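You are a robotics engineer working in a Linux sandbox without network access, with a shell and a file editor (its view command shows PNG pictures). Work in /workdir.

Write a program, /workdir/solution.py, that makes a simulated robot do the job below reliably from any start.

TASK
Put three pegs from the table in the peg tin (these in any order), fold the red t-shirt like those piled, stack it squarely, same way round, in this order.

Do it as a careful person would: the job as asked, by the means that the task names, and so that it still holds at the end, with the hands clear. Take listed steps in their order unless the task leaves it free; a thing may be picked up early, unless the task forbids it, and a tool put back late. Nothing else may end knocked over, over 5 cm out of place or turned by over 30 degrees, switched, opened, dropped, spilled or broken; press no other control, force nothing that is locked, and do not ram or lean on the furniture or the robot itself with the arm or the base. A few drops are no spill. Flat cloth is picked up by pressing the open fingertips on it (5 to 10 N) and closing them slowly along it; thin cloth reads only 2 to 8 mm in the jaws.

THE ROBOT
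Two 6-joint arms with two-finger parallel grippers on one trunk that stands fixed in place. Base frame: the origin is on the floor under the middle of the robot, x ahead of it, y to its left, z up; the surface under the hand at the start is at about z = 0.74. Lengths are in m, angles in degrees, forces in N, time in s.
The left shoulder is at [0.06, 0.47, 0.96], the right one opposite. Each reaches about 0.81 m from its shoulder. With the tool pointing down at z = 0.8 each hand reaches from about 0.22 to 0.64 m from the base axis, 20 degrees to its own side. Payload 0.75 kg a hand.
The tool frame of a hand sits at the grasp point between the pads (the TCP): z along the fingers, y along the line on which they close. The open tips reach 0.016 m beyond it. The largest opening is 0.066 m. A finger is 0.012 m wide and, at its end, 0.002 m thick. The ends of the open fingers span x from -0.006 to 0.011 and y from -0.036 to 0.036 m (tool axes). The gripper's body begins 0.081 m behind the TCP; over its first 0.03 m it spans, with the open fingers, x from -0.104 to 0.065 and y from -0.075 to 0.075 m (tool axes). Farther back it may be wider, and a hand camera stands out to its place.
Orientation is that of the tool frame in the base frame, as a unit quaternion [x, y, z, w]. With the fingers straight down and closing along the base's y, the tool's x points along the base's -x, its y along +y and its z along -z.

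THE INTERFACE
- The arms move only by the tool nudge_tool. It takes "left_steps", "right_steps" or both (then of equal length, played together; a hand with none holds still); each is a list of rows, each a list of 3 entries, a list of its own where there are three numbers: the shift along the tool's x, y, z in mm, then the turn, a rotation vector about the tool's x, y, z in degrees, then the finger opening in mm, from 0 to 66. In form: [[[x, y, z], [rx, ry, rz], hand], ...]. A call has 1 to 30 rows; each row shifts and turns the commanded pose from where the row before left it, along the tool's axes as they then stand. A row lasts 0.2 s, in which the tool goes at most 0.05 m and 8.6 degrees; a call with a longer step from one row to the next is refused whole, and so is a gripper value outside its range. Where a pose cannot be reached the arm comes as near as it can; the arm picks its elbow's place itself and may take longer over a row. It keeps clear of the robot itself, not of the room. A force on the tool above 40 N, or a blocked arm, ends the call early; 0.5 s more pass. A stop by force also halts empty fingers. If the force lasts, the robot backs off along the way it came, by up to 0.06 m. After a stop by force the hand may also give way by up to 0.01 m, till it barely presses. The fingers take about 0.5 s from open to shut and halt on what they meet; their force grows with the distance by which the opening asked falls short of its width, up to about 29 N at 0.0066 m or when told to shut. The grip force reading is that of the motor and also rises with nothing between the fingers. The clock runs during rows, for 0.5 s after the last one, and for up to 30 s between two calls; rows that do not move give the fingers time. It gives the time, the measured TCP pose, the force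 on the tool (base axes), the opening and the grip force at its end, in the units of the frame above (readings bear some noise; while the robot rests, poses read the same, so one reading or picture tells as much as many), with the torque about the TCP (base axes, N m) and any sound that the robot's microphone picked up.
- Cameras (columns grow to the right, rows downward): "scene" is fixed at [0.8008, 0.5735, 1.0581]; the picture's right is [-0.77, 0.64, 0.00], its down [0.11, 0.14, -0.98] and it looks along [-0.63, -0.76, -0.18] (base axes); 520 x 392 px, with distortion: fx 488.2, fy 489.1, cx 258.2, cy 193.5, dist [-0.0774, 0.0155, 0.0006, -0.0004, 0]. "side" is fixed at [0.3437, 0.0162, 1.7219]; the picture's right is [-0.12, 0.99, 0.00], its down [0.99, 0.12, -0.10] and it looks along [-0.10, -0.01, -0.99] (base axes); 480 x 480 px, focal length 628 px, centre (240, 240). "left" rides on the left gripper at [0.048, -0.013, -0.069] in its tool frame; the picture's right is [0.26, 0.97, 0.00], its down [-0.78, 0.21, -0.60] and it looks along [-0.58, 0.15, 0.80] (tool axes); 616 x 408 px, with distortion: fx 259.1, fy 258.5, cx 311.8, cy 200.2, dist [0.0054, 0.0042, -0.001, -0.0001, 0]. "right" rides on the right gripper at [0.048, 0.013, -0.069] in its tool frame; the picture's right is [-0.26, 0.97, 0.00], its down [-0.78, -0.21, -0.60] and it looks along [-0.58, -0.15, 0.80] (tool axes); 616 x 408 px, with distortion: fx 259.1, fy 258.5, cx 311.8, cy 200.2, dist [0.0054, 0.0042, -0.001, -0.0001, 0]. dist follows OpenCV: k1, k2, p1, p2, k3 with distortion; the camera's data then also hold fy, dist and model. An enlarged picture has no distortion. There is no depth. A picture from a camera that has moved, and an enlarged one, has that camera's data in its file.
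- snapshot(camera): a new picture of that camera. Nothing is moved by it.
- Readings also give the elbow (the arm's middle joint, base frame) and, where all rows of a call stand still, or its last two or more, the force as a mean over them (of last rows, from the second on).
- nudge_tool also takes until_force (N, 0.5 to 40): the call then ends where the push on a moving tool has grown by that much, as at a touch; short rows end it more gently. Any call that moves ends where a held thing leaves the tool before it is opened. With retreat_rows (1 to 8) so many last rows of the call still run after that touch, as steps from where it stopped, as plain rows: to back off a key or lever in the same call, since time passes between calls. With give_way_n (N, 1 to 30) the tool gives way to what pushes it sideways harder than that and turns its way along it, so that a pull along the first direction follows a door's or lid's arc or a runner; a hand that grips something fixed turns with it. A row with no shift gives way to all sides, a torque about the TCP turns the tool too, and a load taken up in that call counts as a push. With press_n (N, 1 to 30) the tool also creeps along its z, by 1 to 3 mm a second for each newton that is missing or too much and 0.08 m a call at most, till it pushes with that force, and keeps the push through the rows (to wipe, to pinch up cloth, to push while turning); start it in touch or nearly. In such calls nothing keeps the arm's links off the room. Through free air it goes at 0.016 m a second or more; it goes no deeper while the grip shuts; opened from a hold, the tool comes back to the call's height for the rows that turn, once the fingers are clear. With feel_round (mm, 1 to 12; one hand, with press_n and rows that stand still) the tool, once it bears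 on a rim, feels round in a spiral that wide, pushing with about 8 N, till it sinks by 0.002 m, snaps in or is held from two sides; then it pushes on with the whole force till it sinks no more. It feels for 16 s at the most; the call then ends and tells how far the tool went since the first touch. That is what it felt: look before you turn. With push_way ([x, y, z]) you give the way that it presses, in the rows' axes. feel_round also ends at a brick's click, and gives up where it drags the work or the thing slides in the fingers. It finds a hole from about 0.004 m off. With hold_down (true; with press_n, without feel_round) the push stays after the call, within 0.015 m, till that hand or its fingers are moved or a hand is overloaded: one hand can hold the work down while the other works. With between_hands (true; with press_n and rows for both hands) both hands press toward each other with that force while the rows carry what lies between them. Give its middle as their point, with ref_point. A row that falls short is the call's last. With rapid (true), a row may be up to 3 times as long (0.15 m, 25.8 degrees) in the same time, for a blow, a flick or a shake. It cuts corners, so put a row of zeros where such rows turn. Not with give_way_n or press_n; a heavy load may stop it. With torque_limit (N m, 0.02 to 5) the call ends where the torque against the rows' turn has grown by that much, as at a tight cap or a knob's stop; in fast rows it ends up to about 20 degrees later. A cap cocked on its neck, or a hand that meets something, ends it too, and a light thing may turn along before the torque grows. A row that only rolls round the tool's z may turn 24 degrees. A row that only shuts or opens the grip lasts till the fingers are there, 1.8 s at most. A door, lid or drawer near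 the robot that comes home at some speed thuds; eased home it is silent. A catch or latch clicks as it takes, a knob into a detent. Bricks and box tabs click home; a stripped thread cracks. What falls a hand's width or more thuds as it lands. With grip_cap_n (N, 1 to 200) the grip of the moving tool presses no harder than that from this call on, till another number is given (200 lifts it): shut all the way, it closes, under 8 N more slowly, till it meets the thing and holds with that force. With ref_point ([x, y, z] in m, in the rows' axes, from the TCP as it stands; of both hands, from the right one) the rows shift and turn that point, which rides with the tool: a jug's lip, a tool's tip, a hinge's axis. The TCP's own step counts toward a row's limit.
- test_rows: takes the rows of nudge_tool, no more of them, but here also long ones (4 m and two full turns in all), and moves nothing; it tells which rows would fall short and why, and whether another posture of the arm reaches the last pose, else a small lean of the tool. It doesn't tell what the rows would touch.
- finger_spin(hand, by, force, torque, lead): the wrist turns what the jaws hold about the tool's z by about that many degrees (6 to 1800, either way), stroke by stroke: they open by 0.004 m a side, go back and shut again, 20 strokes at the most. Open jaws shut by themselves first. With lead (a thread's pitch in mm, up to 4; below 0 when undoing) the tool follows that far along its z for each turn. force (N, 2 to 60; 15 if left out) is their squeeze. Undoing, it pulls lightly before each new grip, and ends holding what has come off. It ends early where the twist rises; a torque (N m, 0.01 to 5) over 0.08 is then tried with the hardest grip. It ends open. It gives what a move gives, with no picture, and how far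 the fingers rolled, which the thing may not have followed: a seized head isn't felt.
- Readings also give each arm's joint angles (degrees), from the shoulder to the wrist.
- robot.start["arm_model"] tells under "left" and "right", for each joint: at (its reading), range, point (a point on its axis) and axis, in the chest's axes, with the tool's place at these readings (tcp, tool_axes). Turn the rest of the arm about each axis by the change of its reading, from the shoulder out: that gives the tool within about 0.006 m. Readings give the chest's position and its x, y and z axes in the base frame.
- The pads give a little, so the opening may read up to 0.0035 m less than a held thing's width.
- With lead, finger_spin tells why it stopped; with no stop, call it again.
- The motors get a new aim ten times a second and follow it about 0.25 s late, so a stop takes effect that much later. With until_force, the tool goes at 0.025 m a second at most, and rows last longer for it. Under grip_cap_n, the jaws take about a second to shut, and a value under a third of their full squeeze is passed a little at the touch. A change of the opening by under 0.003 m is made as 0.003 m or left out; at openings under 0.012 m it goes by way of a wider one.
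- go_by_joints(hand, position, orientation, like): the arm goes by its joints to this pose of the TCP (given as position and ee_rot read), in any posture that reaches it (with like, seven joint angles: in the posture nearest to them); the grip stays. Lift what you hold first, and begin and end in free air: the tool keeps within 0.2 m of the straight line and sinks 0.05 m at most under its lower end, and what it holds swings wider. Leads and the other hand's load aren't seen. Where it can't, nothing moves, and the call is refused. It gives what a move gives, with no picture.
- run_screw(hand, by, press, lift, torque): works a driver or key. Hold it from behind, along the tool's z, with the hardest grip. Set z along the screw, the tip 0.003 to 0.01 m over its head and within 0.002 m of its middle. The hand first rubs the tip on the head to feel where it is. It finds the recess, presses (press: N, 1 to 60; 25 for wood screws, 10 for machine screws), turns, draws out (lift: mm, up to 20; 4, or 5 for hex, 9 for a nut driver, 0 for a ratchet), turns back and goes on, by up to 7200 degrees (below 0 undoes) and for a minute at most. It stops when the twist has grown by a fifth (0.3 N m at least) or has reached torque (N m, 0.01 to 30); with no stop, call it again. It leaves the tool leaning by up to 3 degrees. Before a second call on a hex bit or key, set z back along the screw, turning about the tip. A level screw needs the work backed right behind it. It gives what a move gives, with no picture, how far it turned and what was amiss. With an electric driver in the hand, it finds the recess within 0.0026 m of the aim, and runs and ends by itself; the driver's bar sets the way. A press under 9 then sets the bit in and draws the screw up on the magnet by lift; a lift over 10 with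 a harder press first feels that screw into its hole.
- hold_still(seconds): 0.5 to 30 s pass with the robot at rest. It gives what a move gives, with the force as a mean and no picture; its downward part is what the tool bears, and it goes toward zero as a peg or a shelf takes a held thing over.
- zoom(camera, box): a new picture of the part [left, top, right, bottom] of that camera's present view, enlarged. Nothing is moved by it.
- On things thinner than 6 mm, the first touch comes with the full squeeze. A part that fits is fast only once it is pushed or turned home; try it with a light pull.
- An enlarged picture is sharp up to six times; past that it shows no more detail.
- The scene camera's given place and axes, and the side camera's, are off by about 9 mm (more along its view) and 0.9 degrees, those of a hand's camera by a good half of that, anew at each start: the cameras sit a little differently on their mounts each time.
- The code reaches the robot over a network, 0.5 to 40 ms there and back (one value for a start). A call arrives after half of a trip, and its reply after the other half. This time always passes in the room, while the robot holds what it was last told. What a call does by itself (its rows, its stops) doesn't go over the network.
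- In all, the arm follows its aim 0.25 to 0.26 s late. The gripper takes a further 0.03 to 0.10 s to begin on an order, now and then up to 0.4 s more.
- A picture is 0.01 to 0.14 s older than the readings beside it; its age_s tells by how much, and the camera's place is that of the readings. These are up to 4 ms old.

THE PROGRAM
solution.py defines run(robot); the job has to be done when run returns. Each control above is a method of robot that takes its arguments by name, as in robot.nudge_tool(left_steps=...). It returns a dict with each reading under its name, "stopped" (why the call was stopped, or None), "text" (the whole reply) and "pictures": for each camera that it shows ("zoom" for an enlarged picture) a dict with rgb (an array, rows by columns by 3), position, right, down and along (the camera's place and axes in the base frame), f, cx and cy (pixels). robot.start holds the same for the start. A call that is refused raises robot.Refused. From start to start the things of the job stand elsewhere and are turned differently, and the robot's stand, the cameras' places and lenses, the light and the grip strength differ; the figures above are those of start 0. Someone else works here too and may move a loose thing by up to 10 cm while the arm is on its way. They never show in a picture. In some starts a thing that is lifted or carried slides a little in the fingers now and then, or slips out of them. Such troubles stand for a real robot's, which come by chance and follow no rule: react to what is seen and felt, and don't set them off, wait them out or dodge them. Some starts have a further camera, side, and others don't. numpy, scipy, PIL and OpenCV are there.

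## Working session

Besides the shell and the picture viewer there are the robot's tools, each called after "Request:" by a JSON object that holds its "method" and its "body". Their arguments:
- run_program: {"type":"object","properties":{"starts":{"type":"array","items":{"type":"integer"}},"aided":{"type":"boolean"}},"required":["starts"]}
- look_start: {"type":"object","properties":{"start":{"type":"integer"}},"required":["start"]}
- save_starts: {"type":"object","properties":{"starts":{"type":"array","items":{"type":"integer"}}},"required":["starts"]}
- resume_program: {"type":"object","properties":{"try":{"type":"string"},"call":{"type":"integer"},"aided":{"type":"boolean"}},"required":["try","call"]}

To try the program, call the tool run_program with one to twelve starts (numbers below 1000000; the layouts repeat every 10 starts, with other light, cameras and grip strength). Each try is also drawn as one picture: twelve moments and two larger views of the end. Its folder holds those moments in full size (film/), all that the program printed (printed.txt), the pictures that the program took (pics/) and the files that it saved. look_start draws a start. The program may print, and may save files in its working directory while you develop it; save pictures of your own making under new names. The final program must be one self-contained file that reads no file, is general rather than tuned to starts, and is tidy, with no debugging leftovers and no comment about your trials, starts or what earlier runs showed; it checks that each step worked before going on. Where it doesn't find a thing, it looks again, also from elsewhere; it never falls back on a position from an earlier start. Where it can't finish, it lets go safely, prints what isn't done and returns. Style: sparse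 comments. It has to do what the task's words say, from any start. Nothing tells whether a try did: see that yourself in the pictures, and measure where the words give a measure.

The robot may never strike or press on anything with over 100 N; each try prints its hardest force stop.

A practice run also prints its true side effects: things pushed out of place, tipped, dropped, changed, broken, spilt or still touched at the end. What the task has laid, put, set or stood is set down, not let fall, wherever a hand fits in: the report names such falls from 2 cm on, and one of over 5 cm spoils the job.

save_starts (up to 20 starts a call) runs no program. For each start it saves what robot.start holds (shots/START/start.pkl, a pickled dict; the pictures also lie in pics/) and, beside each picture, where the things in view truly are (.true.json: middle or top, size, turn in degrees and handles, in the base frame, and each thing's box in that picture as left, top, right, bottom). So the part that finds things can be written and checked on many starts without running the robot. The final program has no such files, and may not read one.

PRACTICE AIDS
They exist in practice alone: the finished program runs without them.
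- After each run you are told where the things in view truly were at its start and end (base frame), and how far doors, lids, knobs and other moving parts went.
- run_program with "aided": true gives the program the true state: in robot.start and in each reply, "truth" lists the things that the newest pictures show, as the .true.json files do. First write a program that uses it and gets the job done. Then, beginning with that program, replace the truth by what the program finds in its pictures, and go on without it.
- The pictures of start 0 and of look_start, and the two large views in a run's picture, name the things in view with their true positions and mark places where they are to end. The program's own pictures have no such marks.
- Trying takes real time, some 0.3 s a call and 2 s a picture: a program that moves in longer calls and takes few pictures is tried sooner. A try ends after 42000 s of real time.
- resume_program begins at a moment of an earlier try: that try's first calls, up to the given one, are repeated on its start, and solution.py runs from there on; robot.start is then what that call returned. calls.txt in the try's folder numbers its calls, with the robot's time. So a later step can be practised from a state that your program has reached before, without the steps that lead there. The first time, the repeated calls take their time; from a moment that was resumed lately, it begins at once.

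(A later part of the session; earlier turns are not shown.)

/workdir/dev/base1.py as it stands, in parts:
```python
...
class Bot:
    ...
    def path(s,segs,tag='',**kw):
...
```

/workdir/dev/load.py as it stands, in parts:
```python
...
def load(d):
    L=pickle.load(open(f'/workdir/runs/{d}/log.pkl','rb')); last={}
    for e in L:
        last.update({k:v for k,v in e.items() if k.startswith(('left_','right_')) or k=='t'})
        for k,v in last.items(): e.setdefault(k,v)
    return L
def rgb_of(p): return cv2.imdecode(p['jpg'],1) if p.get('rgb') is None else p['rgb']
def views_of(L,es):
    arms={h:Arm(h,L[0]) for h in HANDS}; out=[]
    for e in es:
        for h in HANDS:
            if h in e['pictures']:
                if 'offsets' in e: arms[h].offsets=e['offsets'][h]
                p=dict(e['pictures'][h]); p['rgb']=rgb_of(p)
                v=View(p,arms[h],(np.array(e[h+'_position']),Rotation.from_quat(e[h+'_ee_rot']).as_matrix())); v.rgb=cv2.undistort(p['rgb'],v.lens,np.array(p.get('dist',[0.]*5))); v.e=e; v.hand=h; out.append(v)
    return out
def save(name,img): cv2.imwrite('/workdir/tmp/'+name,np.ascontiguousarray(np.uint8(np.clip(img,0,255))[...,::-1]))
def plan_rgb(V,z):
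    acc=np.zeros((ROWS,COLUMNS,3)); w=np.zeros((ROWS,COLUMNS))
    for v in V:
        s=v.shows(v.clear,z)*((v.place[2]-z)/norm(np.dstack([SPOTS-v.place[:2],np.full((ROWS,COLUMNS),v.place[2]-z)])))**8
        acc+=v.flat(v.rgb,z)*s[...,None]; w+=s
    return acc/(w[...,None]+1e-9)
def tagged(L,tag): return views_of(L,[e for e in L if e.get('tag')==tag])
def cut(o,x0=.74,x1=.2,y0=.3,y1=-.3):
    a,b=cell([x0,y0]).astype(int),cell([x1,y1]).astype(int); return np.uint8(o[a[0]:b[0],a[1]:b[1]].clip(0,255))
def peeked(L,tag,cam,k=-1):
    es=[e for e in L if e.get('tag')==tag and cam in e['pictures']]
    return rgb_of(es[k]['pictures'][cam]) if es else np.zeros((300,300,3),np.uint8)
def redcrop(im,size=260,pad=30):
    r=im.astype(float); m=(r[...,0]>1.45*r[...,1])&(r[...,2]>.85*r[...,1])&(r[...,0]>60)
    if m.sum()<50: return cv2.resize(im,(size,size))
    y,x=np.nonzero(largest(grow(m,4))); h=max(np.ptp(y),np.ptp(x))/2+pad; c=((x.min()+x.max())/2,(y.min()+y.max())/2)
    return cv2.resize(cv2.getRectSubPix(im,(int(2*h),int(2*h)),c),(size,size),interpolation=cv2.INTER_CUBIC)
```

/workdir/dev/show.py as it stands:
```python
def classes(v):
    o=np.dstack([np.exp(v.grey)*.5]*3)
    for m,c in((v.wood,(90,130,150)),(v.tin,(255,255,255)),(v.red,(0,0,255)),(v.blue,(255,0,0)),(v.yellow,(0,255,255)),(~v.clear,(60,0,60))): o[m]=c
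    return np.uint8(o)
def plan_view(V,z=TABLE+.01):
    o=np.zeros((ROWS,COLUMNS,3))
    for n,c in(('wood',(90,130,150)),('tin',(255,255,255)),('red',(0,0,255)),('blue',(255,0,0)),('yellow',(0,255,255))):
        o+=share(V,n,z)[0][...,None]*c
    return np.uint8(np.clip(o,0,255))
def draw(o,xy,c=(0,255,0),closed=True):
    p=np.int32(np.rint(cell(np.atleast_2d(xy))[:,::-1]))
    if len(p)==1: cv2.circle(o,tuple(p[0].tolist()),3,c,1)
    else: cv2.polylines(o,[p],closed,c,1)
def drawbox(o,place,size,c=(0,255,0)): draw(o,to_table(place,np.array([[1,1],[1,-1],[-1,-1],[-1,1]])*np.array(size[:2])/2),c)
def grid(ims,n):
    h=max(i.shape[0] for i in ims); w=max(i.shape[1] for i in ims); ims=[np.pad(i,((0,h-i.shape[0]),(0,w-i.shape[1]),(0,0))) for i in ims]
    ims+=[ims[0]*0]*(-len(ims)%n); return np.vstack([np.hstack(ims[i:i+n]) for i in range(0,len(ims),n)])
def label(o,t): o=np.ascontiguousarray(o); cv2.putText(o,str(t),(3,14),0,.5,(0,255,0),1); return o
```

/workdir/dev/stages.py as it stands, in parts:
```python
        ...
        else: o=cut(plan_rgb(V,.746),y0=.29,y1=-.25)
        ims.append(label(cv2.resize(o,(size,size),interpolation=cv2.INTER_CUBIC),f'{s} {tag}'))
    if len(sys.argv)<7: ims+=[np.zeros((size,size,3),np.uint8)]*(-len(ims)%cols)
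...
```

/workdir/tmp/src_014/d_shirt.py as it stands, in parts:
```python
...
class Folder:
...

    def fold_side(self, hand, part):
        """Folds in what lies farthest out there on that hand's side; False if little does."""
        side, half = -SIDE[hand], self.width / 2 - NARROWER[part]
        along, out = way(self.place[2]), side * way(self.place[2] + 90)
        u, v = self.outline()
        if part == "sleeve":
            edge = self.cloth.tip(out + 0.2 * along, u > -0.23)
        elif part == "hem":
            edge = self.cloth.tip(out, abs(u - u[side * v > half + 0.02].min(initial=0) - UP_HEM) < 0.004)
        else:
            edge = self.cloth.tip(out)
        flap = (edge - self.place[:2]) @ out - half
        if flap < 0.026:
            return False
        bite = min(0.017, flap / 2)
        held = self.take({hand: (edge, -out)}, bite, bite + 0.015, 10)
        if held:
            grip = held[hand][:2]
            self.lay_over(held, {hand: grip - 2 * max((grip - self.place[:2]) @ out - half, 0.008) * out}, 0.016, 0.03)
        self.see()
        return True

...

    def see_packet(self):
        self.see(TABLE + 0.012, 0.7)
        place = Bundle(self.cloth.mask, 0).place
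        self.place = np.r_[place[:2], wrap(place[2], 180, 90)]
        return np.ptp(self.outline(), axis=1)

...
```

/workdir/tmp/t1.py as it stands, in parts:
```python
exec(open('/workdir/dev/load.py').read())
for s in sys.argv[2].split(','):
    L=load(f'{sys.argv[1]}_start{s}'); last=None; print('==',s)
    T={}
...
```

```bash
cd /workdir; cat > tmp/t2.py <<'E'
exec(open('/workdir/dev/load.py').read())
ims=[]
for s in sys.argv[2].split(','):
    L=load(f'{sys.argv[1]}_start{s}')
    tags=[t for t in dict.fromkeys(e['tag'] for e in L if e.get('tag') and 'right' in e['pictures'])]
    k=[i for i,t in enumerate(tags) if 'see_packet' in t][0]
    sp=[t for t in tags if 'spread' in t][-1]; fs=[t for t in tags if 'fold_side' in t][-1]
    for tag in (sp,fs,tags[k]):
        o=cut(plan_rgb(tagged(L,tag),.746 if tag==sp else .755),x0=.8,x1=.2,y0=.27,y1=-.23)
        ims.append(label(o,f'{s} {tag}'))
save('a.png',grid(ims,6))
E
python tmp/t2.py 014 20,23,25,26,28,27,29,30,21,24; for s in 20 23 25 26 28 27 29 30 21 24 31; do echo == $s; grep -A3 "pinch<take<take_end<fold_over" runs/014_start$s/log.txt | grep -o "w [0-9.]* *$\|FAILED.*" | tr '\n' ' '; echo;  grep -A2 "lay_over<fold_over" runs/014_start$s/log.txt | head -6 | cut -c1-150; done
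```

```text
== 20
w 44.5  w 44.9 w 1.6  w 0.0 w 54.2 w 4.7 
#212 lay_over<fold_over<fold<work rows 23 t 261.7 real 4147  
     l [0.679, 0.111, 0.778] [-90.0, 27.0, -33.0] e [-5.0, -4.0, -3.0] F [-11.0, 4.7, 3.2] w 1.6 
     r [0.671, -0.04, 0.778] [-90.0, 44.0, 31.0] e [-5.0, 6.0, -4.0] F [-9.5, -6.5, 3.8] w 2.3
--
#216 put_down<lay_over<fold_over<fold rows 1 t 262.5 real 4182  
     l [0.684, 0.114, 0.773] [-90.0, 27.0, -33.0] e [-5.0, -6.0, -1.0] F [-12.8, 5.4, 3.0] w 1.6 
== 23
w 38.4  w 38.7 w 1.5  w 0.0 w 48.4 w 2.8 
#212 lay_over<fold_over<fold<work rows 23 t 257.1 real 4231  
     l [0.684, 0.093, 0.777] [-90.0, 36.0, -22.0] e [-8.0, -6.0, -1.0] F [-12.6, 7.1, 2.4] w 1.5 
     r [0.671, -0.042, 0.778] [-90.0, 44.0, 31.0] e [-4.0, 5.0, 1.0] F [-7.4, -5.7, 3.2] w 2.5
--
#216 put_down<lay_over<fold_over<fold rows 1 t 258.0 real 4270  
     l [0.692, 0.099, 0.77] [-90.0, 38.0, -23.0] e [-6.0, -10.0, 5.0] F [-1.9, -0.6, 1.7] w 1.5 
== 25
w 42.9  w 45.4 w 1.6  w 2.6 w 43.5  w 44.8 w 1.3  w 3.8 
#207 lay_over<fold_over<fold<work rows 23 t 250.7 real 4225 FAILED stopped in row 4 (left hand): the held thing left the tool; the commanded pose is n
     l [0.679, 0.107, 0.786] [-90.0, 27.0, -33.0] e [-386.0, -24.0, 22.0] F [-0.5, 0.4, 0.8] w 0.0 
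     r [0.675, -0.034, 0.786] [-90.0, 47.0, 34.0] e [-379.0, -16.0, 20.0] F [-1.8, -1.8, -0.6] w 1.0
--
#211 put_down<lay_over<fold_over<fold rows 25 t 256.6 real 4248  
     l [0.679, 0.107, 0.778] [-90.0, 27.0, -33.0] e [-4.0, -3.0, -3.0] F [-11.4, 5.8, 2.9] w 0.0 
== 26
FAILED stopped in row 5 (right hand): the force on the tool passed its limit at 49 N (the readings are from after the stop); the commanded pose is now the measured one  w 36.9  w 36.9 FAILED stopped in row 5 (right hand): the force on the tool passed its limit at 40 N (the readings are from after the stop); the commanded pose is now the measured one  w 0.0  w 0.0 FAILED stopped in row 6 (right hand): the force on the tool passed its limit at 40 N (the readings are from after the stop); the commanded pose is now the measured one  w 0.0  w 1.5 w 49.0 FAILED stopped in row 3 (left hand): the force on the tool passed its limit at 60 N (the readings are from after the stop); the commanded pose is now the measured one  w 11.8 FAILED stopped in row 6 (left hand): the force on the tool passed its limit at 46 N (the readings are from after the stop); the commanded pose is now the measured one  w 0.0 w 58.9 w 59.3 FAILED stopped in row 2 (left hand): the force on the tool passed its limit at 54 N (the readings are from after the stop); the commanded pose is now the measured one  w 34.6 w 0.0 w 19.4  w 37.6  w 37.6 w 0.0  w 0.0 w 48.3  w 48.3 w 5.3  w 6.1 
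#253 lay_over<fold_over<fold<work rows 24 t 297.0 real 5075 FAILED None 
     l [0.691, 0.102, 0.78] [-70.0, 35.0, -35.0] e [-75.0, -3.0, 46.0] F [-7.0, 3.9, 3.3] w 1.9 
     r [0.715, -0.019, 0.775] [70.0, -2.0, 9.0] e [-88.0, -1.0, 62.0] F [-5.0, -2.9, 0.8] w 2.3
--
#257 put_down<lay_over<fold_over<fold rows 8 t 298.3 real 5121 FAILED None 
     l [0.691, 0.102, 0.772] [-70.0, 35.0, -35.0] e [-65.0, -4.0, 46.0] F [-7.6, 3.9, 3.0] w 1.9 
== 28
w 50.2  w 50.5 w 4.2  w 2.7 
#211 lay_over<fold_over<fold<work rows 23 t 256.2 real 4147  
     l [0.675, 0.104, 0.778] [-90.0, 27.0, -30.0] e [-5.0, -2.0, -2.0] F [-13.1, 5.5, 1.7] w 2.3 
     r [0.673, -0.039, 0.778] [-90.0, 47.0, 33.0] e [-3.0, 5.0, -4.0] F [-10.2, -5.3, 3.1] w 2.7
--
#215 put_down<lay_over<fold_over<fold rows 1 t 257.1 real 4187  
     l [0.68, 0.106, 0.773] [-90.0, 27.0, -30.0] e [-5.0, -6.0, -2.0] F [-13.9, 6.0, 3.3] w 2.3 
== 27
w 42.2  w 43.5 w 2.4  w 1.4 w 44.9  w 43.2 w 4.1  w 0.0 w 55.8 w 0.0 w 65.6 w 65.6 w 2.7 
#213 lay_over<fold_over<fold<work rows 23 t 269.5 real 4647 FAILED stopped in row 23 (left hand): the held thing left the tool; the commanded pose is 
     l [0.67, 0.109, 0.777] [-90.0, 27.0, -24.0] e [-5.0, 1.0, -1.0] F [-9.2, 5.5, 1.6] w 0.0 
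     r [0.668, -0.04, 0.778] [-90.0, 42.0, 30.0] e [-2.0, 1.0, -3.0] F [1.1, 0.4, -0.6] w 0.0
--
#217 put_down<lay_over<fold_over<fold rows 1 t 270.3 real 4662  
     l [0.67, 0.109, 0.769] [-90.0, 27.0, -24.0] e [0.0, 0.0, 4.0] F [-11.3, 5.8, 2.5] w 0.0 
== 29
w 43.9  w 45.0 w 2.1  w 1.4 w 45.2  w 46.5 w 4.3  w 7.3 
#224 lay_over<fold_over<fold<work rows 23 t 276.5 real 4175  
     l [0.67, 0.099, 0.78] [-70.0, 26.0, -35.0] e [-6.0, -1.0, -0.0] F [-10.3, 3.3, 1.8] w 2.0 
     r [0.665, -0.034, 0.777] [-80.0, 42.0, 30.0] e [-9.0, 5.0, -4.0] F [-9.3, -6.5, 3.7] w 1.0
--
#228 put_down<lay_over<fold_over<fold rows 1 t 277.3 real 4208  
     l [0.677, 0.099, 0.772] [-70.0, 26.0, -35.0] e [-7.0, -4.0, -0.0] F [-10.8, 5.7, 2.2] w 2.0 
== 30
w 45.6  w 45.9 w 0.5  w 1.4 FAILED stopped in row 4 (left hand): the held thing left the tool; the commanded pose is now the measured one  w 54.8 w 3.5 w 44.6  w 45.6 w 8.4  w 0.0 w 55.6 w 0.0 w 65.9 w 65.9 w 0.0 w 27.0  
#223 lay_over<fold_over<fold<work rows 23 t 274.1 real 4497  
     l [0.672, 0.073, 0.777] [-90.0, 35.0, -23.0] e [-6.0, -2.0, -4.0] F [-12.5, 8.0, 2.8] w 3.0 
     r [0.673, -0.046, 0.778] [-90.0, 43.0, 30.0] e [-5.0, 6.0, 8.0] F [-9.7, -6.7, 3.5] w 0.8
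--
#227 put_down<lay_over<fold_over<fold rows 2 t 275.2 real 4544  
     l [0.678, 0.075, 0.773] [-90.0, 37.0, -24.0] e [-4.0, -6.0, 2.0] F [2.2, -2.8, 1.4] w 3.0 
== 21
w 44.8  w 46.1 FAILED stopped in row 3 (right hand): the force on the tool passed its limit at 58 N (the readings are from after the stop); the commanded pose is now the measured one  w 11.8  w 46.7 FAILED None  w 0.0  w 14.4 FAILED None  FAILED None  w 55.0 FAILED None  w 38.7 FAILED None  w 28.8 FAILED stopped in row 2 (right hand): the force on the tool passed its limit at 55 N (the readings are from after the stop); the commanded pose is now the measured one  w 44.5  w 46.1 FAILED stopped in row 6 (right hand): the force on the tool passed its limit at 40 N (the readings are from after the stop); the commanded pose is now the measured one  w 2.6  w 0.0 w 2.6  w 0.0 w 55.0 w 0.0 w 65.9 w 65.9 w 0.0 w 22.1  
#217 lay_over<fold_over<fold<work rows 23 t 256.5 real 4055 FAILED stopped in row 2 (right hand): the force on the tool passed its limit at 55 N (the 
     l [0.688, 0.088, 0.78] [-60.0, 40.0, -33.0] e [-443.0, -27.0, -33.0] F [-1.2, 0.1, 1.6] w 28.8 
     r [0.672, -0.045, 0.78] [60.0, 43.0, 30.0] e [-425.0, -15.0, -33.0] F [1.5, 2.2, -1.2] w 0.0
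--
#221 put_down<lay_over<fold_over<fold rows 28 t 262.8 real 4245  
     l [0.688, 0.088, 0.772] [-60.0, 40.0, -33.0] e [-7.0, -2.0, -8.0] F [-8.1, 2.7, 4.2] w 28.8 
== 24
w 42.0  w 41.0 w 0.0  w 0.0 w 51.7  w 51.5 w 0.0  w 2.5 w 62.0 w 0.0 w 19.0  w 40.8  w 41.5 w 0.0  w 0.0 w 51.2  w 51.0 w 0.0  w 1.8 w 61.5 w 0.0 w 19.0  
== 31
FAILED None  w 41.8  w 38.9 FAILED None  w 31.8  w 29.1 FAILED None  w 23.8  w 21.9 w 41.7  w 39.9 FAILED stopped in row 2 (right hand): the force on the tool passed its limit at 54 N (the readings are from after the stop); the commanded pose is now the measured one  w 19.7  w 24.0 w 0.0  w 0.0 FAILED None  FAILED None  w 50.3  w 50.8 w 0.0  w 0.0 FAILED None  FAILED None  w 61.0  w 60.9 w 0.0  w 0.0 
#212 lay_over<fold_over<fold<work rows 23 t 256.3 real 4141  
     l [0.687, 0.092, 0.784] [-50.0, 35.0, -33.0] e [-3.0, 2.0, -7.0] F [-9.3, 4.4, 2.8] w 0.0 
     r [0.678, -0.044, 0.785] [50.0, 48.0, 33.0] e [-10.0, 9.0, -4.0] F [-8.7, -6.8, 3.3] w 0.0
--
#216 put_down<lay_over<fold_over<fold rows 1 t 257.1 real 4148  
     l [0.689, 0.09, 0.783] [-50.0, 35.0, -33.0] e [-1.0, 3.0, -7.0] F [-10.8, 5.0, 2.8] w 0.0 
```

View /workdir/tmp/a.png

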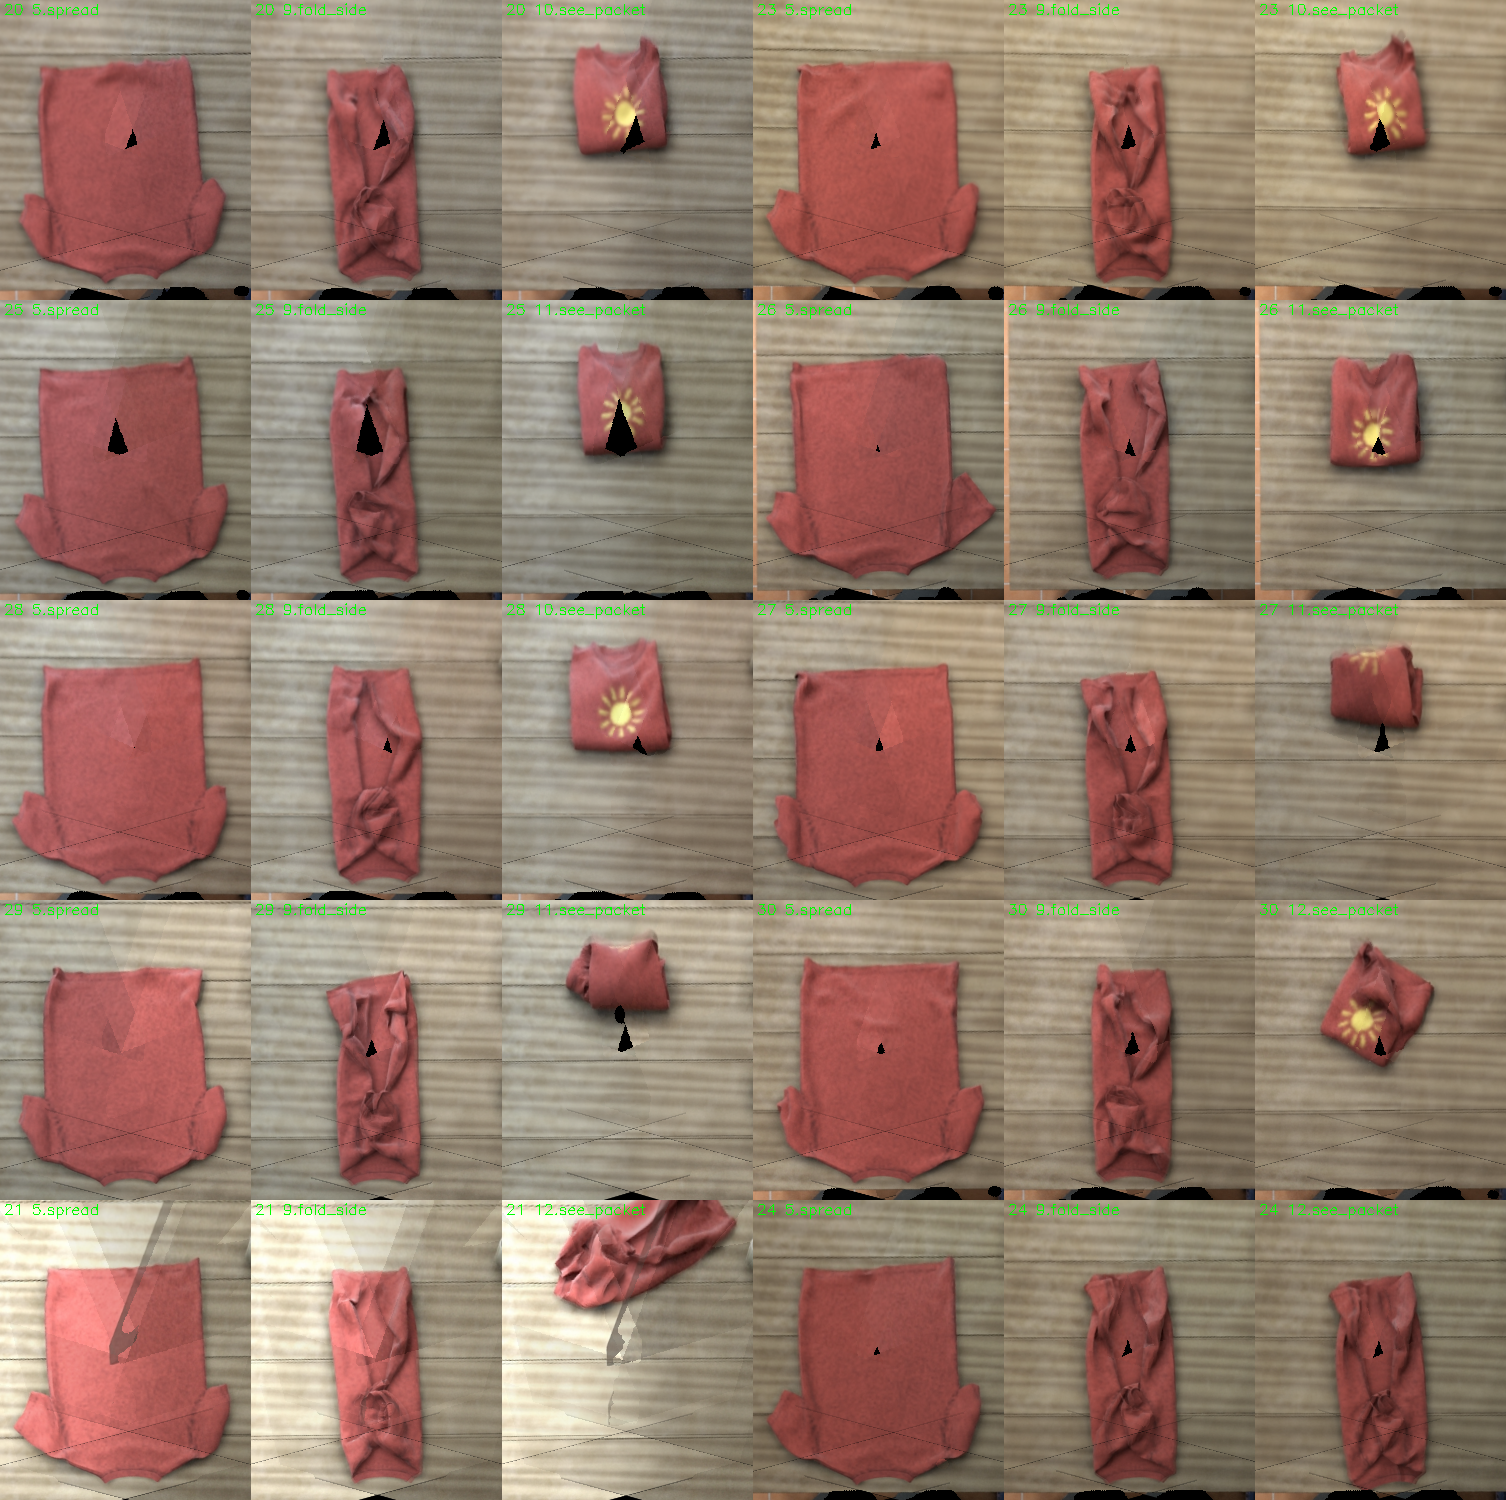

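```bash
cd /workdir; for s in 20 23 25 27 28 29 30 24; do echo == $s; awk '/take_end<fold_over/ && /^#/ {p=1; print substr($0,1,100); next} /^#|^SEE|PEEK/ {p=0} /^TAKE.*fold_over/ {print substr($0,35,330); exit} p {print}' runs/014_start$s/log.txt | cut -c1-330; done
```

```text
== 20
#200 take<take_end<fold_over<fold rows 19 t 247.9 real 3766  
     l [0.245, 0.092, 0.801] [-125.0, -3.0, -5.0] e [3.0, -1.0, 5.0] F [0.5, -0.7, 1.8] w 45.6 
     r [0.252, -0.062, 0.804] [-55.0, -15.0, 22.0] e [6.0, 2.0, 11.0] F [0.8, 1.7, 2.3] w 45.6
#201 pinch<take<take_end<fold_over rows 5 t 249.4 real 3787  
     l [0.243, 0.094, 0.73] [-125.0, -8.0, -5.0] e [2.0, -5.0, 14.0] F [-4.2, 7.6, 17.9] w 44.5 
     r [0.246, -0.064, 0.727] [-55.0, -15.0, 22.0] e [7.0, 6.0, 18.0] F [-3.4, -7.0, 20.0] w 44.9
#204 pinch<take<take_end<fold_over rows 6 t 251.2 real 3840  
     l [0.257, 0.083, 0.734] [-125.0, -3.0, -5.0] e [-0.0, -3.0, 9.0] F [-4.6, 5.0, 12.6] w 1.6 
     r [0.261, -0.054, 0.731] [-55.0, -15.0, 22.0] e [5.0, 8.0, 15.0] F [-2.2, -4.5, 15.8] w 0.0
#207 take<take_end<fold_over<fold rows 7 t 253.2 real 3892  
     r [0.256, -0.065, 0.804] [-55.0, -15.0, 22.0] e [1.0, 4.0, 4.0] F [0.1, 1.9, 2.0] w 55.0
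#208 pinch<take<take_end<fold_over rows 5 t 254.7 real 3935  
     r [0.256, -0.069, 0.733] [-55.0, -15.0, 22.0] e [2.0, 7.0, 12.0] F [-3.3, -5.5, 14.2] w 54.2
#210 pinch<take<take_end<fold_over rows 6 t 256.4 real 3990  
     r [0.274, -0.056, 0.737] [-55.0, -15.0, 22.0] e [-1.0, 6.0, 9.0] F [-2.9, -2.2, 8.8] w 4.7
old ({left:([0.238, 0.091] [0.905, -0.425]), right:([0.248, -0.065] [0.821, 0.572])} 0.028 0.045 20 {left:-115.14, right:-55.14} 0.06) -> {left:[0.26, 0.082, 0.741, -125.14, -3.453, -4.906], right:[0.275, -0.053, 0.744, -55.14, -15.432, 22.155]}
== 23
#200 take<take_end<fold_over<fold rows 19 t 242.9 real 3810  
     l [0.239, 0.087, 0.802] [-129.0, -9.0, -12.0] e [4.0, -4.0, 8.0] F [1.2, -1.1, 2.8] w 39.1 
     r [0.24, -0.053, 0.804] [-59.0, -14.0, 23.0] e [5.0, 2.0, 8.0] F [0.5, 1.6, 2.2] w 39.1
#201 pinch<take<take_end<fold_over rows 5 t 244.4 real 3831  
     l [0.235, 0.091, 0.729] [-129.0, -12.0, -12.0] e [1.0, -11.0, 15.0] F [-2.6, 5.7, 18.4] w 38.4 
     r [0.235, -0.055, 0.73] [-59.0, -14.0, 23.0] e [5.0, 4.0, 12.0] F [-2.9, -5.4, 11.3] w 38.7
#204 pinch<take<take_end<fold_over rows 6 t 246.2 real 3885  
     l [0.247, 0.082, 0.733] [-129.0, -9.0, -12.0] e [-1.0, -9.0, 10.0] F [-4.5, 3.2, 11.5] w 1.5 
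     r [0.248, -0.047, 0.734] [-59.0, -14.0, 23.0] e [-0.0, 3.0, 9.0] F [-4.6, -3.8, 6.8] w 0.0
#207 take<take_end<fold_over<fold rows 7 t 248.1 real 3952  
     r [0.244, -0.056, 0.804] [-59.0, -14.0, 23.0] e [2.0, 2.0, 5.0] F [0.8, 2.4, 1.8] w 48.4
#208 pinch<take<take_end<fold_over rows 5 t 249.8 real 4003  
     r [0.242, -0.059, 0.732] [-59.0, -14.0, 23.0] e [3.0, 3.0, 10.0] F [-1.0, -2.8, 7.6] w 48.4
#210 pinch<take<take_end<fold_over rows 6 t 251.5 real 4062  
     r [0.259, -0.049, 0.736] [-59.0, -14.0, 23.0] e [-2.0, 3.0, 7.0] F [-2.5, -2.0, 4.9] w 2.8
old ({left:([0.236, 0.085] [0.878, -0.478]), right:([0.238, -0.054] [0.853, 0.522])} 0.021 0.038 20 {left:-118.543, right:-58.543} 0.06) -> {left:[0.251, 0.078, 0.742, -128.543, -9.347, -11.732], right:[0.261, -0.046, 0.744, -58.543, -14.09, 23.032]}
== 25
#200 take<take_end<fold_over<fold rows 19 t 245.4 real 4087  
     l [0.24, 0.089, 0.802] [-126.0, -9.0, -12.0] e [6.0, -2.0, 10.0] F [0.7, -0.6, 1.7] w 44.2 
     r [0.244, -0.057, 0.804] [-56.0, -15.0, 22.0] e [5.0, 1.0, 5.0] F [0.8, 0.6, 2.2] w 45.8
#201 pinch<take<take_end<fold_over rows 5 t 246.9 real 4113  
     l [0.234, 0.091, 0.727] [-126.0, -13.0, -12.0] e [4.0, -9.0, 18.0] F [-3.5, 6.3, 20.2] w 42.9 
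     r [0.239, -0.057, 0.732] [-56.0, -15.0, 22.0] e [6.0, 4.0, 12.0] F [-1.8, -5.3, 13.8] w 45.4
#204 pinch<take<take_end<fold_over rows 6 t 248.7 real 4176  
     l [0.248, 0.081, 0.731] [-126.0, -9.0, -12.0] e [2.0, -8.0, 13.0] F [-2.5, 2.8, 13.5] w 1.6 
     r [0.254, -0.047, 0.736] [-56.0, -15.0, 22.0] e [3.0, 5.0, 8.0] F [-2.4, -2.1, 11.0] w 2.6
old ({left:([0.233, 0.088] [0.896, -0.443]), right:([0.239, -0.06] [0.832, 0.555])} 0.028 0.045 20 {left:-116.298, right:-56.298} 0.06) -> {left:[0.254, 0.079, 0.742, -126.298, -8.88, -12.089], right:[0.259, -0.047, 0.744, -56.298, -14.981, 22.462]}
== 27
#206 take<take_end<fold_over<fold rows 19 t 259.9 real 4383  
     l [0.236, 0.093, 0.801] [-127.0, -4.0, -5.0] e [4.0, -1.0, 8.0] F [0.4, -1.6, 2.0] w 43.9 
     r [0.242, -0.059, 0.804] [-57.0, -15.0, 23.0] e [5.0, 1.0, 6.0] F [0.8, -0.1, 1.8] w 43.9
#207 pinch<take<take_end<fold_over rows 5 t 261.4 real 4410  
     l [0.232, 0.094, 0.728] [-127.0, -14.0, -5.0] e [4.0, -6.0, 17.0] F [-4.1, 8.0, 23.0] w 42.2 
     r [0.237, -0.06, 0.732] [-57.0, -15.0, 23.0] e [6.0, 5.0, 12.0] F [-2.4, -4.1, 13.8] w 43.5
#210 pinch<take<take_end<fold_over rows 6 t 263.2 real 4470  
     l [0.246, 0.083, 0.732] [-127.0, -6.0, -5.0] e [3.0, -8.0, 11.0] F [1.0, -1.9, 12.9] w 2.4 
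     r [0.252, -0.05, 0.736] [-57.0, -15.0, 23.0] e [2.0, 6.0, 9.0] F [-2.0, -2.1, 9.4] w 1.4
old ({left:([0.229, 0.092] [0.89, -0.456]), right:([0.237, -0.062] [0.84, 0.543])} 0.028 0.045 20 {left:-117.101, right:-57.101} 0.06) -> {left:[0.25, 0.082, 0.741, -127.101, -3.619, -4.785], right:[0.257, -0.049, 0.744, -57.101, -14.665, 22.67]}
== 28
#204 take<take_end<fold_over<fold rows 19 t 247.5 real 3867  
     l [0.248, 0.097, 0.801] [-128.0, -4.0, -5.0] e [5.0, -3.0, 10.0] F [1.1, -2.0, 3.4] w 50.9 
     r [0.248, -0.058, 0.804] [-58.0, -14.0, 23.0] e [5.0, 1.0, 4.0] F [0.9, 0.5, 2.6] w 50.9
#205 pinch<take<take_end<fold_over rows 5 t 249.0 real 3892  
     l [0.243, 0.1, 0.726] [-128.0, -8.0, -5.0] e [4.0, -10.0, 18.0] F [-4.5, 7.4, 20.3] w 50.2 
     r [0.243, -0.06, 0.734] [-58.0, -14.0, 23.0] e [8.0, 4.0, 10.0] F [-1.6, -5.3, 13.5] w 50.5
#208 pinch<take<take_end<fold_over rows 6 t 250.9 real 3964  
     l [0.259, 0.088, 0.73] [-128.0, -4.0, -5.0] e [2.0, -9.0, 13.0] F [-3.6, 3.7, 14.6] w 4.2 
     r [0.26, -0.049, 0.738] [-58.0, -14.0, 23.0] e [2.0, 5.0, 6.0] F [-4.3, -4.0, 9.4] w 2.7
old ({left:([0.237, 0.098] [0.883, -0.469]), right:([0.241, -0.063] [0.848, 0.53])} 0.035 0.052 20 {left:-117.971, right:-57.971} 0.06) -> {left:[0.264, 0.085, 0.741, -127.971, -3.692, -4.73], right:[0.266, -0.047, 0.744, -57.971, -14.319, 22.89]}
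== 29
#217 take<take_end<fold_over<fold rows 20 t 267.9 real 3931  
     l [0.237, 0.088, 0.802] [-133.0, -8.0, -9.0] e [2.0, 1.0, 7.0] F [-0.6, -1.3, 1.3] w 44.7 
     r [0.241, -0.054, 0.804] [-63.0, -12.0, 24.0] e [2.0, 1.0, 8.0] F [1.1, 0.9, 1.8] w 45.4
#218 pinch<take<take_end<fold_over rows 5 t 269.4 real 3955  
     l [0.235, 0.087, 0.729] [-133.0, -12.0, -9.0] e [1.0, -4.0, 16.0] F [-3.8, 5.4, 19.4] w 43.9 
     r [0.24, -0.055, 0.729] [-63.0, -12.0, 24.0] e [2.0, 5.0, 15.0] F [-3.6, -6.2, 17.0] w 45.0
#221 pinch<take<take_end<fold_over rows 6 t 271.2 real 4012  
     l [0.249, 0.074, 0.733] [-133.0, -8.0, -9.0] e [-0.0, -3.0, 11.0] F [-1.3, 1.5, 12.0] w 2.1 
     r [0.255, -0.047, 0.733] [-63.0, -12.0, 24.0] e [-2.0, 6.0, 12.0] F [-4.7, -3.9, 11.6] w 1.4
old ({left:([0.233, 0.092] [0.736, -0.677]), right:([0.241, -0.065] [0.677, 0.736])} 0.028 0.045 20 {left:-132.6, right:-42.6} 0.06) -> {left:[0.25, 0.076, 0.742, -132.6, -8.123, -8.833], right:[0.257, -0.046, 0.744, -62.6, -12.425, 23.971]}
== 30
#211 take<take_end<fold_over<fold rows 18 t 260.2 real 4078  
     l [0.242, 0.083, 0.804] [-119.0, -13.0, -24.0] e [4.0, -3.0, 5.0] F [1.1, -0.3, 2.3] w 45.9 
     r [0.243, -0.054, 0.804] [-59.0, -14.0, 23.0] e [6.0, 0.0, 5.0] F [-0.3, 1.5, 2.4] w 45.9
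#212 pinch<take<take_end<fold_over rows 5 t 261.7 real 4105  
     l [0.238, 0.086, 0.733] [-119.0, -13.0, -24.0] e [7.0, -8.0, 13.0] F [-2.2, 6.0, 16.7] w 45.6 
     r [0.237, -0.054, 0.733] [-59.0, -14.0, 23.0] e [8.0, 4.0, 11.0] F [-0.2, -1.5, 11.8] w 45.9
#215 pinch<take<take_end<fold_over rows 6 t 263.6 real 4172  
     l [0.254, 0.077, 0.737] [-119.0, -13.0, -24.0] e [2.0, -8.0, 10.0] F [-4.3, 3.2, 13.0] w 0.5 
     r [0.252, -0.045, 0.737] [-59.0, -14.0, 23.0] e [2.0, 3.0, 8.0] F [-4.4, -3.8, 9.6] w 1.4
#218 take<take_end<fold_over<fold rows 7 t 265.5 real 4231 FAILED stopped in row 4 (left hand): the 
     l [0.242, 0.078, 0.804] [-119.0, -13.0, -24.0] e [4.0, -1.0, 2.0] F [-0.4, -0.1, -0.1] w 0.0
#219 pinch<take<take_end<fold_over rows 5 t 267.1 real 4273  
     l [0.242, 0.078, 0.738] [-119.0, -13.0, -24.0] e [5.0, -4.0, 9.0] F [-1.0, 4.0, 9.2] w 54.8
#221 pinch<take<take_end<fold_over rows 6 t 268.9 real 4333  
     l [0.261, 0.067, 0.742] [-119.0, -13.0, -24.0] e [-3.0, -4.0, 5.0] F [-4.1, 2.9, 7.5] w 3.5
old ({left:([0.238, 0.085] [0.874, -0.486]), right:([0.238, -0.057] [0.858, 0.514])} 0.028 0.045 20 {left:-119.086, right:-59.086} 0.06) -> {left:[0.261, 0.067, 0.744, -119.086, -13.125, -23.595], right:[0.258, -0.045, 0.744, -59.086, -13.871, 23.164]}
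== 24
#200 take<take_end<fold_over<fold rows 15 t 244.0 real 3784  
     l [0.239, 0.077, 0.804] [-93.0, -1.0, -30.0] e [4.0, -4.0, 7.0] F [1.0, -1.0, 2.2] w 40.8 
     r [0.247, -0.054, 0.804] [87.0, 1.0, 30.0] e [4.0, 4.0, 5.0] F [1.2, 0.7, 2.5] w 41.5
#201 pinch<take<take_end<fold_over rows 5 t 246.2 real 3826  
     l [0.235, 0.08, 0.732] [-93.0, -15.0, -30.0] e [3.0, -11.0, 18.0] F [-4.5, 6.4, 19.7] w 42.0 
     r [0.243, -0.057, 0.733] [87.0, -10.0, 30.0] e [2.0, 8.0, 18.0] F [-4.1, -5.9, 19.2] w 41.0
#204 pinch<take<take_end<fold_over rows 6 t 248.1 real 3876  
     l [0.251, 0.079, 0.736] [-93.0, -5.0, -30.0] e [0.0, -11.0, 9.0] F [0.7, -2.9, 5.0] w 0.0 
     r [0.259, -0.058, 0.737] [87.0, -1.0, 30.0] e [0.0, 9.0, 11.0] F [-0.4, 3.3, 4.2] w 0.0
#207 take<take_end<fold_over<fold rows 7 t 250.1 real 3905  
     l [0.241, 0.07, 0.804] [-93.0, -1.0, -30.0] e [4.0, -3.0, 7.0] F [0.8, -0.6, 2.6] w 52.5 
     r [0.249, -0.046, 0.804] [87.0, 1.0, 30.0] e [0.0, -1.0, 2.0] F [-2.3, -1.5, 1.6] w 52.0
#208 pinch<take<take_end<fold_over rows 5 t 251.8 real 3938  
     l [0.237, 0.073, 0.731] [-93.0, -13.0, -30.0] e [4.0, -11.0, 19.0] F [-3.7, 7.5, 20.2] w 51.7 
     r [0.248, -0.045, 0.736] [87.0, -7.0, 30.0] e [0.0, 8.0, 14.0] F [-4.5, -7.0, 15.5] w 51.5
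#211 pinch<take<take_end<fold_over rows 6 t 253.6 real 3997  
     l [0.257, 0.072, 0.735] [-93.0, -2.0, -30.0] e [2.0, -12.0, 10.0] F [-0.4, -3.2, 4.2] w 0.0 
     r [0.268, -0.046, 0.74] [87.0, 1.0, 30.0] e [0.0, 9.0, 8.0] F [0.1, 3.8, 2.7] w 2.5
#214 take<take_end<fold_over<fold rows 7 t 255.6 real 4042  
     l [0.242, 0.072, 0.804] [-93.0, -1.0, -30.0] e [5.0, -3.0, 6.0] F [0.5, -1.5, 1.9] w 63.0
#215 pinch<take<take_end<fold_over rows 5 t 257.1 real 4085  
     l [0.238, 0.075, 0.732] [-93.0, -13.0, -30.0] e [4.0, -11.0, 19.0] F [-3.6, 6.4, 21.4] w 62.0
#217 pinch<take<take_end<fold_over rows 6 t 259.0 real 4139  
     l [0.262, 0.074, 0.736] [-93.0, -1.0, -30.0] e [1.0, -12.0, 11.0] F [0.6, -2.7, 4.4] w 0.0
#219 let_go<take<take_end<fold_over rows 6 t 260.7 real 4185  
     l [0.262, 0.074, 0.821] [-93.0, -1.0, -30.0] e [-2.0, -2.0, -5.0] F [0.6, -2.0, -3.2] w 19.0 
     r [0.268, -0.046, 0.825] [87.0, 1.0, 30.0] e [-3.0, -1.0, -7.0] F [0.3, 1.5, -2.8] w 21.7
old ({left:([0.235, 0.081] [0.976, -0.218]), right:([0.243, -0.062] [0.954, 0.299])} 0.025 0.042 20 {left:-102.574, right:107.426} 0.06) -> None
```

```bash
cd /workdir; cat > tmp/t3.py <<'E'
exec(open('/workdir/dev/load.py').read())
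ims=[]
for s in sys.argv[2].split(','):
    L=load(f'{sys.argv[1]}_start{s}')
    es=[e for e in L if e.get('close') and sys.argv[3] in e['close'][1]][:int(sys.argv[4])]
    for e in es:
        for h,p in e['pictures'].items():
            im=rgb_of(p); c=312+(-10 if h=='left' else 10)
            ims.append(label(cv2.resize(im[120:330,c-130:c+130],None,fx=1.45,fy=1.45,interpolation=cv2.INTER_CUBIC),f"{s} {h[0]} #{e['n']} w{e[h+'_gripper_width']*1e3:.1f}"))
save('a.png',grid(ims,4))
E
python tmp/t3.py 014 20,28,29,24 'pinch<take<take_end<fold_over' 4
```

```text
(no output)
```

View /workdir/tmp/a.png

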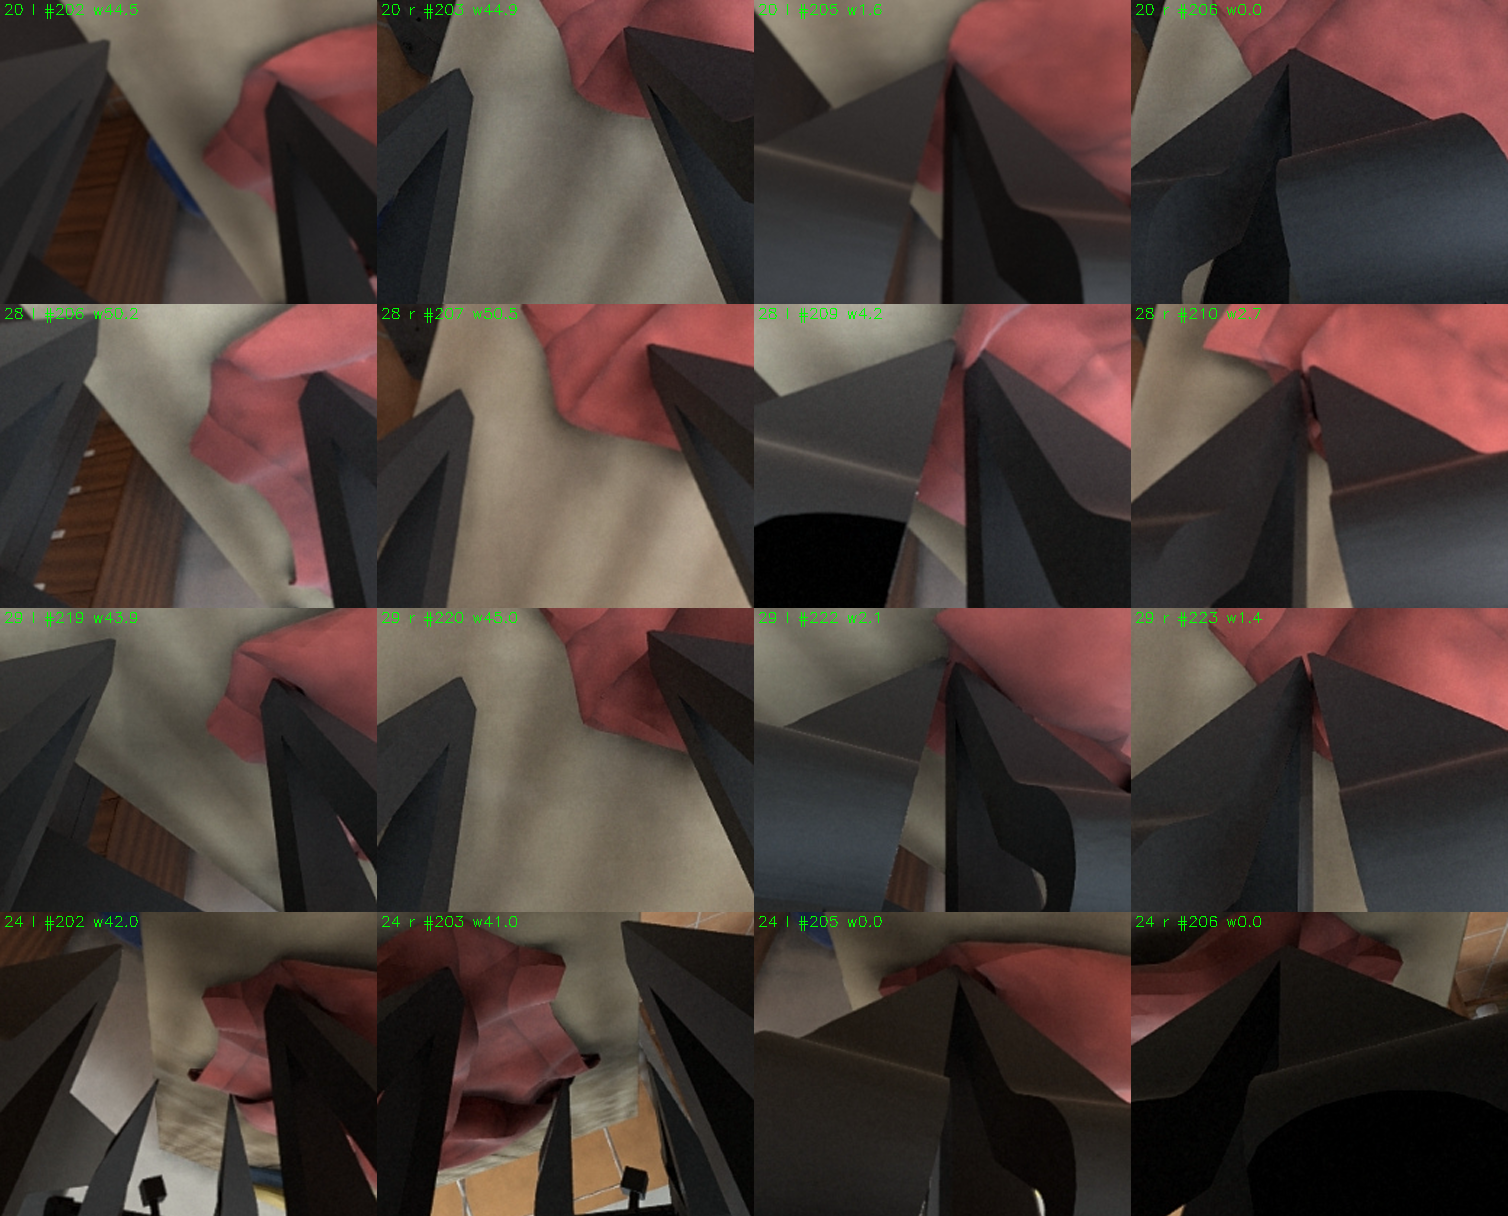

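```bash
cd /workdir; grep -n "V={\|dict(\|variant" dev/exp11.py | cut -c1-220; python - <<'E'
exec(open('/workdir/dev/load.py').read())
import os
for d in sorted(glob.glob('/workdir/runs/012_*')):
    L=load(os.path.basename(d))
    print(d[-7:],[t for t in dict.fromkeys(e['tag'] for e in L if e.get('tag'))][-7:])
E
```

```text
1:V={}
5:    V.update({0:dict(seq='D3',y=5),
6:      1:dict(seq='B2',back=0,over=.02),
7:      2:dict(seq='D2',y=5,over=.02,bite=.022,opening=.04,shoulder=.115),
8:      3:dict(seq='B3',back=0,lift=.07,sweep=0.012),
9:      4:dict(seq='D3',over=.02,back=.05,bite=.02,opening=.034,creep=0),
10:      5:dict(seq='B2',y=5,lift=.2,shoulder=.15),
11:      6:dict(seq='D2',back=0,lift=.2,bite=.022,opening=.04,up=.03,drag=.04),
12:      7:dict(seq='D3',y=5,over=.035,hemdrag=.03,up=.03,drag=.01),
13:      8:dict(seq='B3',y=5,back=.05,bite=.02,opening=.03,creep=.4,over=.01),
14:      9:dict(seq='D2',back=0,lift=.07,over=.035,foldbite=.02,drag=.01),
15:      10:dict(seq='D1',lift=.2,back=.05,over=.02,bite=.012,opening=.022,foldbite=.035),
16:      11:dict(seq='D2',y=5,back=-.02,over=.01,creep=0,bite=.018,opening=.036,sweep=.04)}[S])
_start0 ['rhem', 'rhem>pushed', 'stack>hanging', 'stack>turn', 'stacked', 'stack>pushed', 'stacked2']
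_start1 ['lsleeve', 'lhem', 'rsleeve', 'rhem', 'packet', 'packet>pushed', 'stacked']
start10 ['lhem', 'lrest', 'rsleeve', 'rhem', 'packet', 'packet>pushed', 'stacked']
start11 ['spread2', 'lsleeve', 'lhem', 'rsleeve', 'rhem', 'rhem>pushed', 'stacked']
_start2 ['lsleeve', 'lhem', 'lrest', 'rsleeve', 'rhem', 'rhem>pushed', 'stacked']
_start3 ['rhem', 'packet', 'packet>pushed', 'stack>hanging', 'stacked', 'stack>pushed', 'stacked2']
_start4 ['rhem', 'packet', 'packet>pushed', 'stack>hanging', 'stacked', 'stack>pushed', 'stacked2']
_start5 ['spread2', 'spread2>hung', 'spread3', 'lsleeve', 'lhem', 'rsleeve', 'rsleeve>pushed']
_start6 ['rhem', 'packet', 'packet>pushed', 'stack>hanging', 'stacked', 'stack>pushed', 'stacked2']
_start7 ['spread3', 'lsleeve', 'lhem', 'rsleeve', 'rhem', 'rhem>pushed', 'stacked']
_start8 ['spread3', 'lsleeve', 'lhem', 'rsleeve', 'rhem', 'rhem>pushed', 'stacked']
_start9 ['lsleeve', 'lhem', 'rsleeve', 'rhem', 'packet', 'packet>pushed', 'stacked']
```

```bash
cd /workdir; cat > tmp/t4.py <<'E'
exec(open('/workdir/dev/load.py').read())
ims=[]
for s in sys.argv[2].split(','):
    L=load(f'{sys.argv[1]}_start{s}')
    tags=[t for t in dict.fromkeys(e['tag'] for e in L if e.get('tag')) if 'see_packet' in t or 'work' in t or 'fold_side>lay_over' in t][-4:]
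    for t in tags:
        im=peeked(L,t,'scene'); ims.append(label(cv2.resize(im[150:330,100:400],None,fx=1.3,fy=1.3,interpolation=cv2.INTER_CUBIC),f'{s} {t}'))
save('b.png',grid(ims,4))
E
python tmp/t4.py 014 20,23,25,26,28
```

```text
(no output)
```

```bash
cd /workdir; cat > tmp/t5.py <<'E'
exec(open('/workdir/dev/load.py').read())
ims=[]
for s in ('3','4','6'):
    L=load(f'012_start{s}')
    for t,c in (('packet','side'),('stack>hanging','scene'),('stack>hanging','side'),('stacked','side'),('stacked','scene')):
        ims.append(label(redcrop(peeked(L,t,c),300,25),f'{s} {t}'))
for s in ('20','23','25'):
    L=load(f'014_start{s}')
    tags=[t for t in dict.fromkeys(e['tag'] for e in L if e.get('tag')) if 'see_packet' in t or 'work' in t][-3:]
    for t,c in ((tags[0],'side'),(tags[0],'scene'),(tags[1],'scene'),(tags[2],'side'),(tags[2],'scene')):
        ims.append(label(redcrop(peeked(L,t,c),300,25),f'{s} {t}'))
save('a.png',grid(ims,5))
E
python tmp/t5.py
```

```text
(no output)
```

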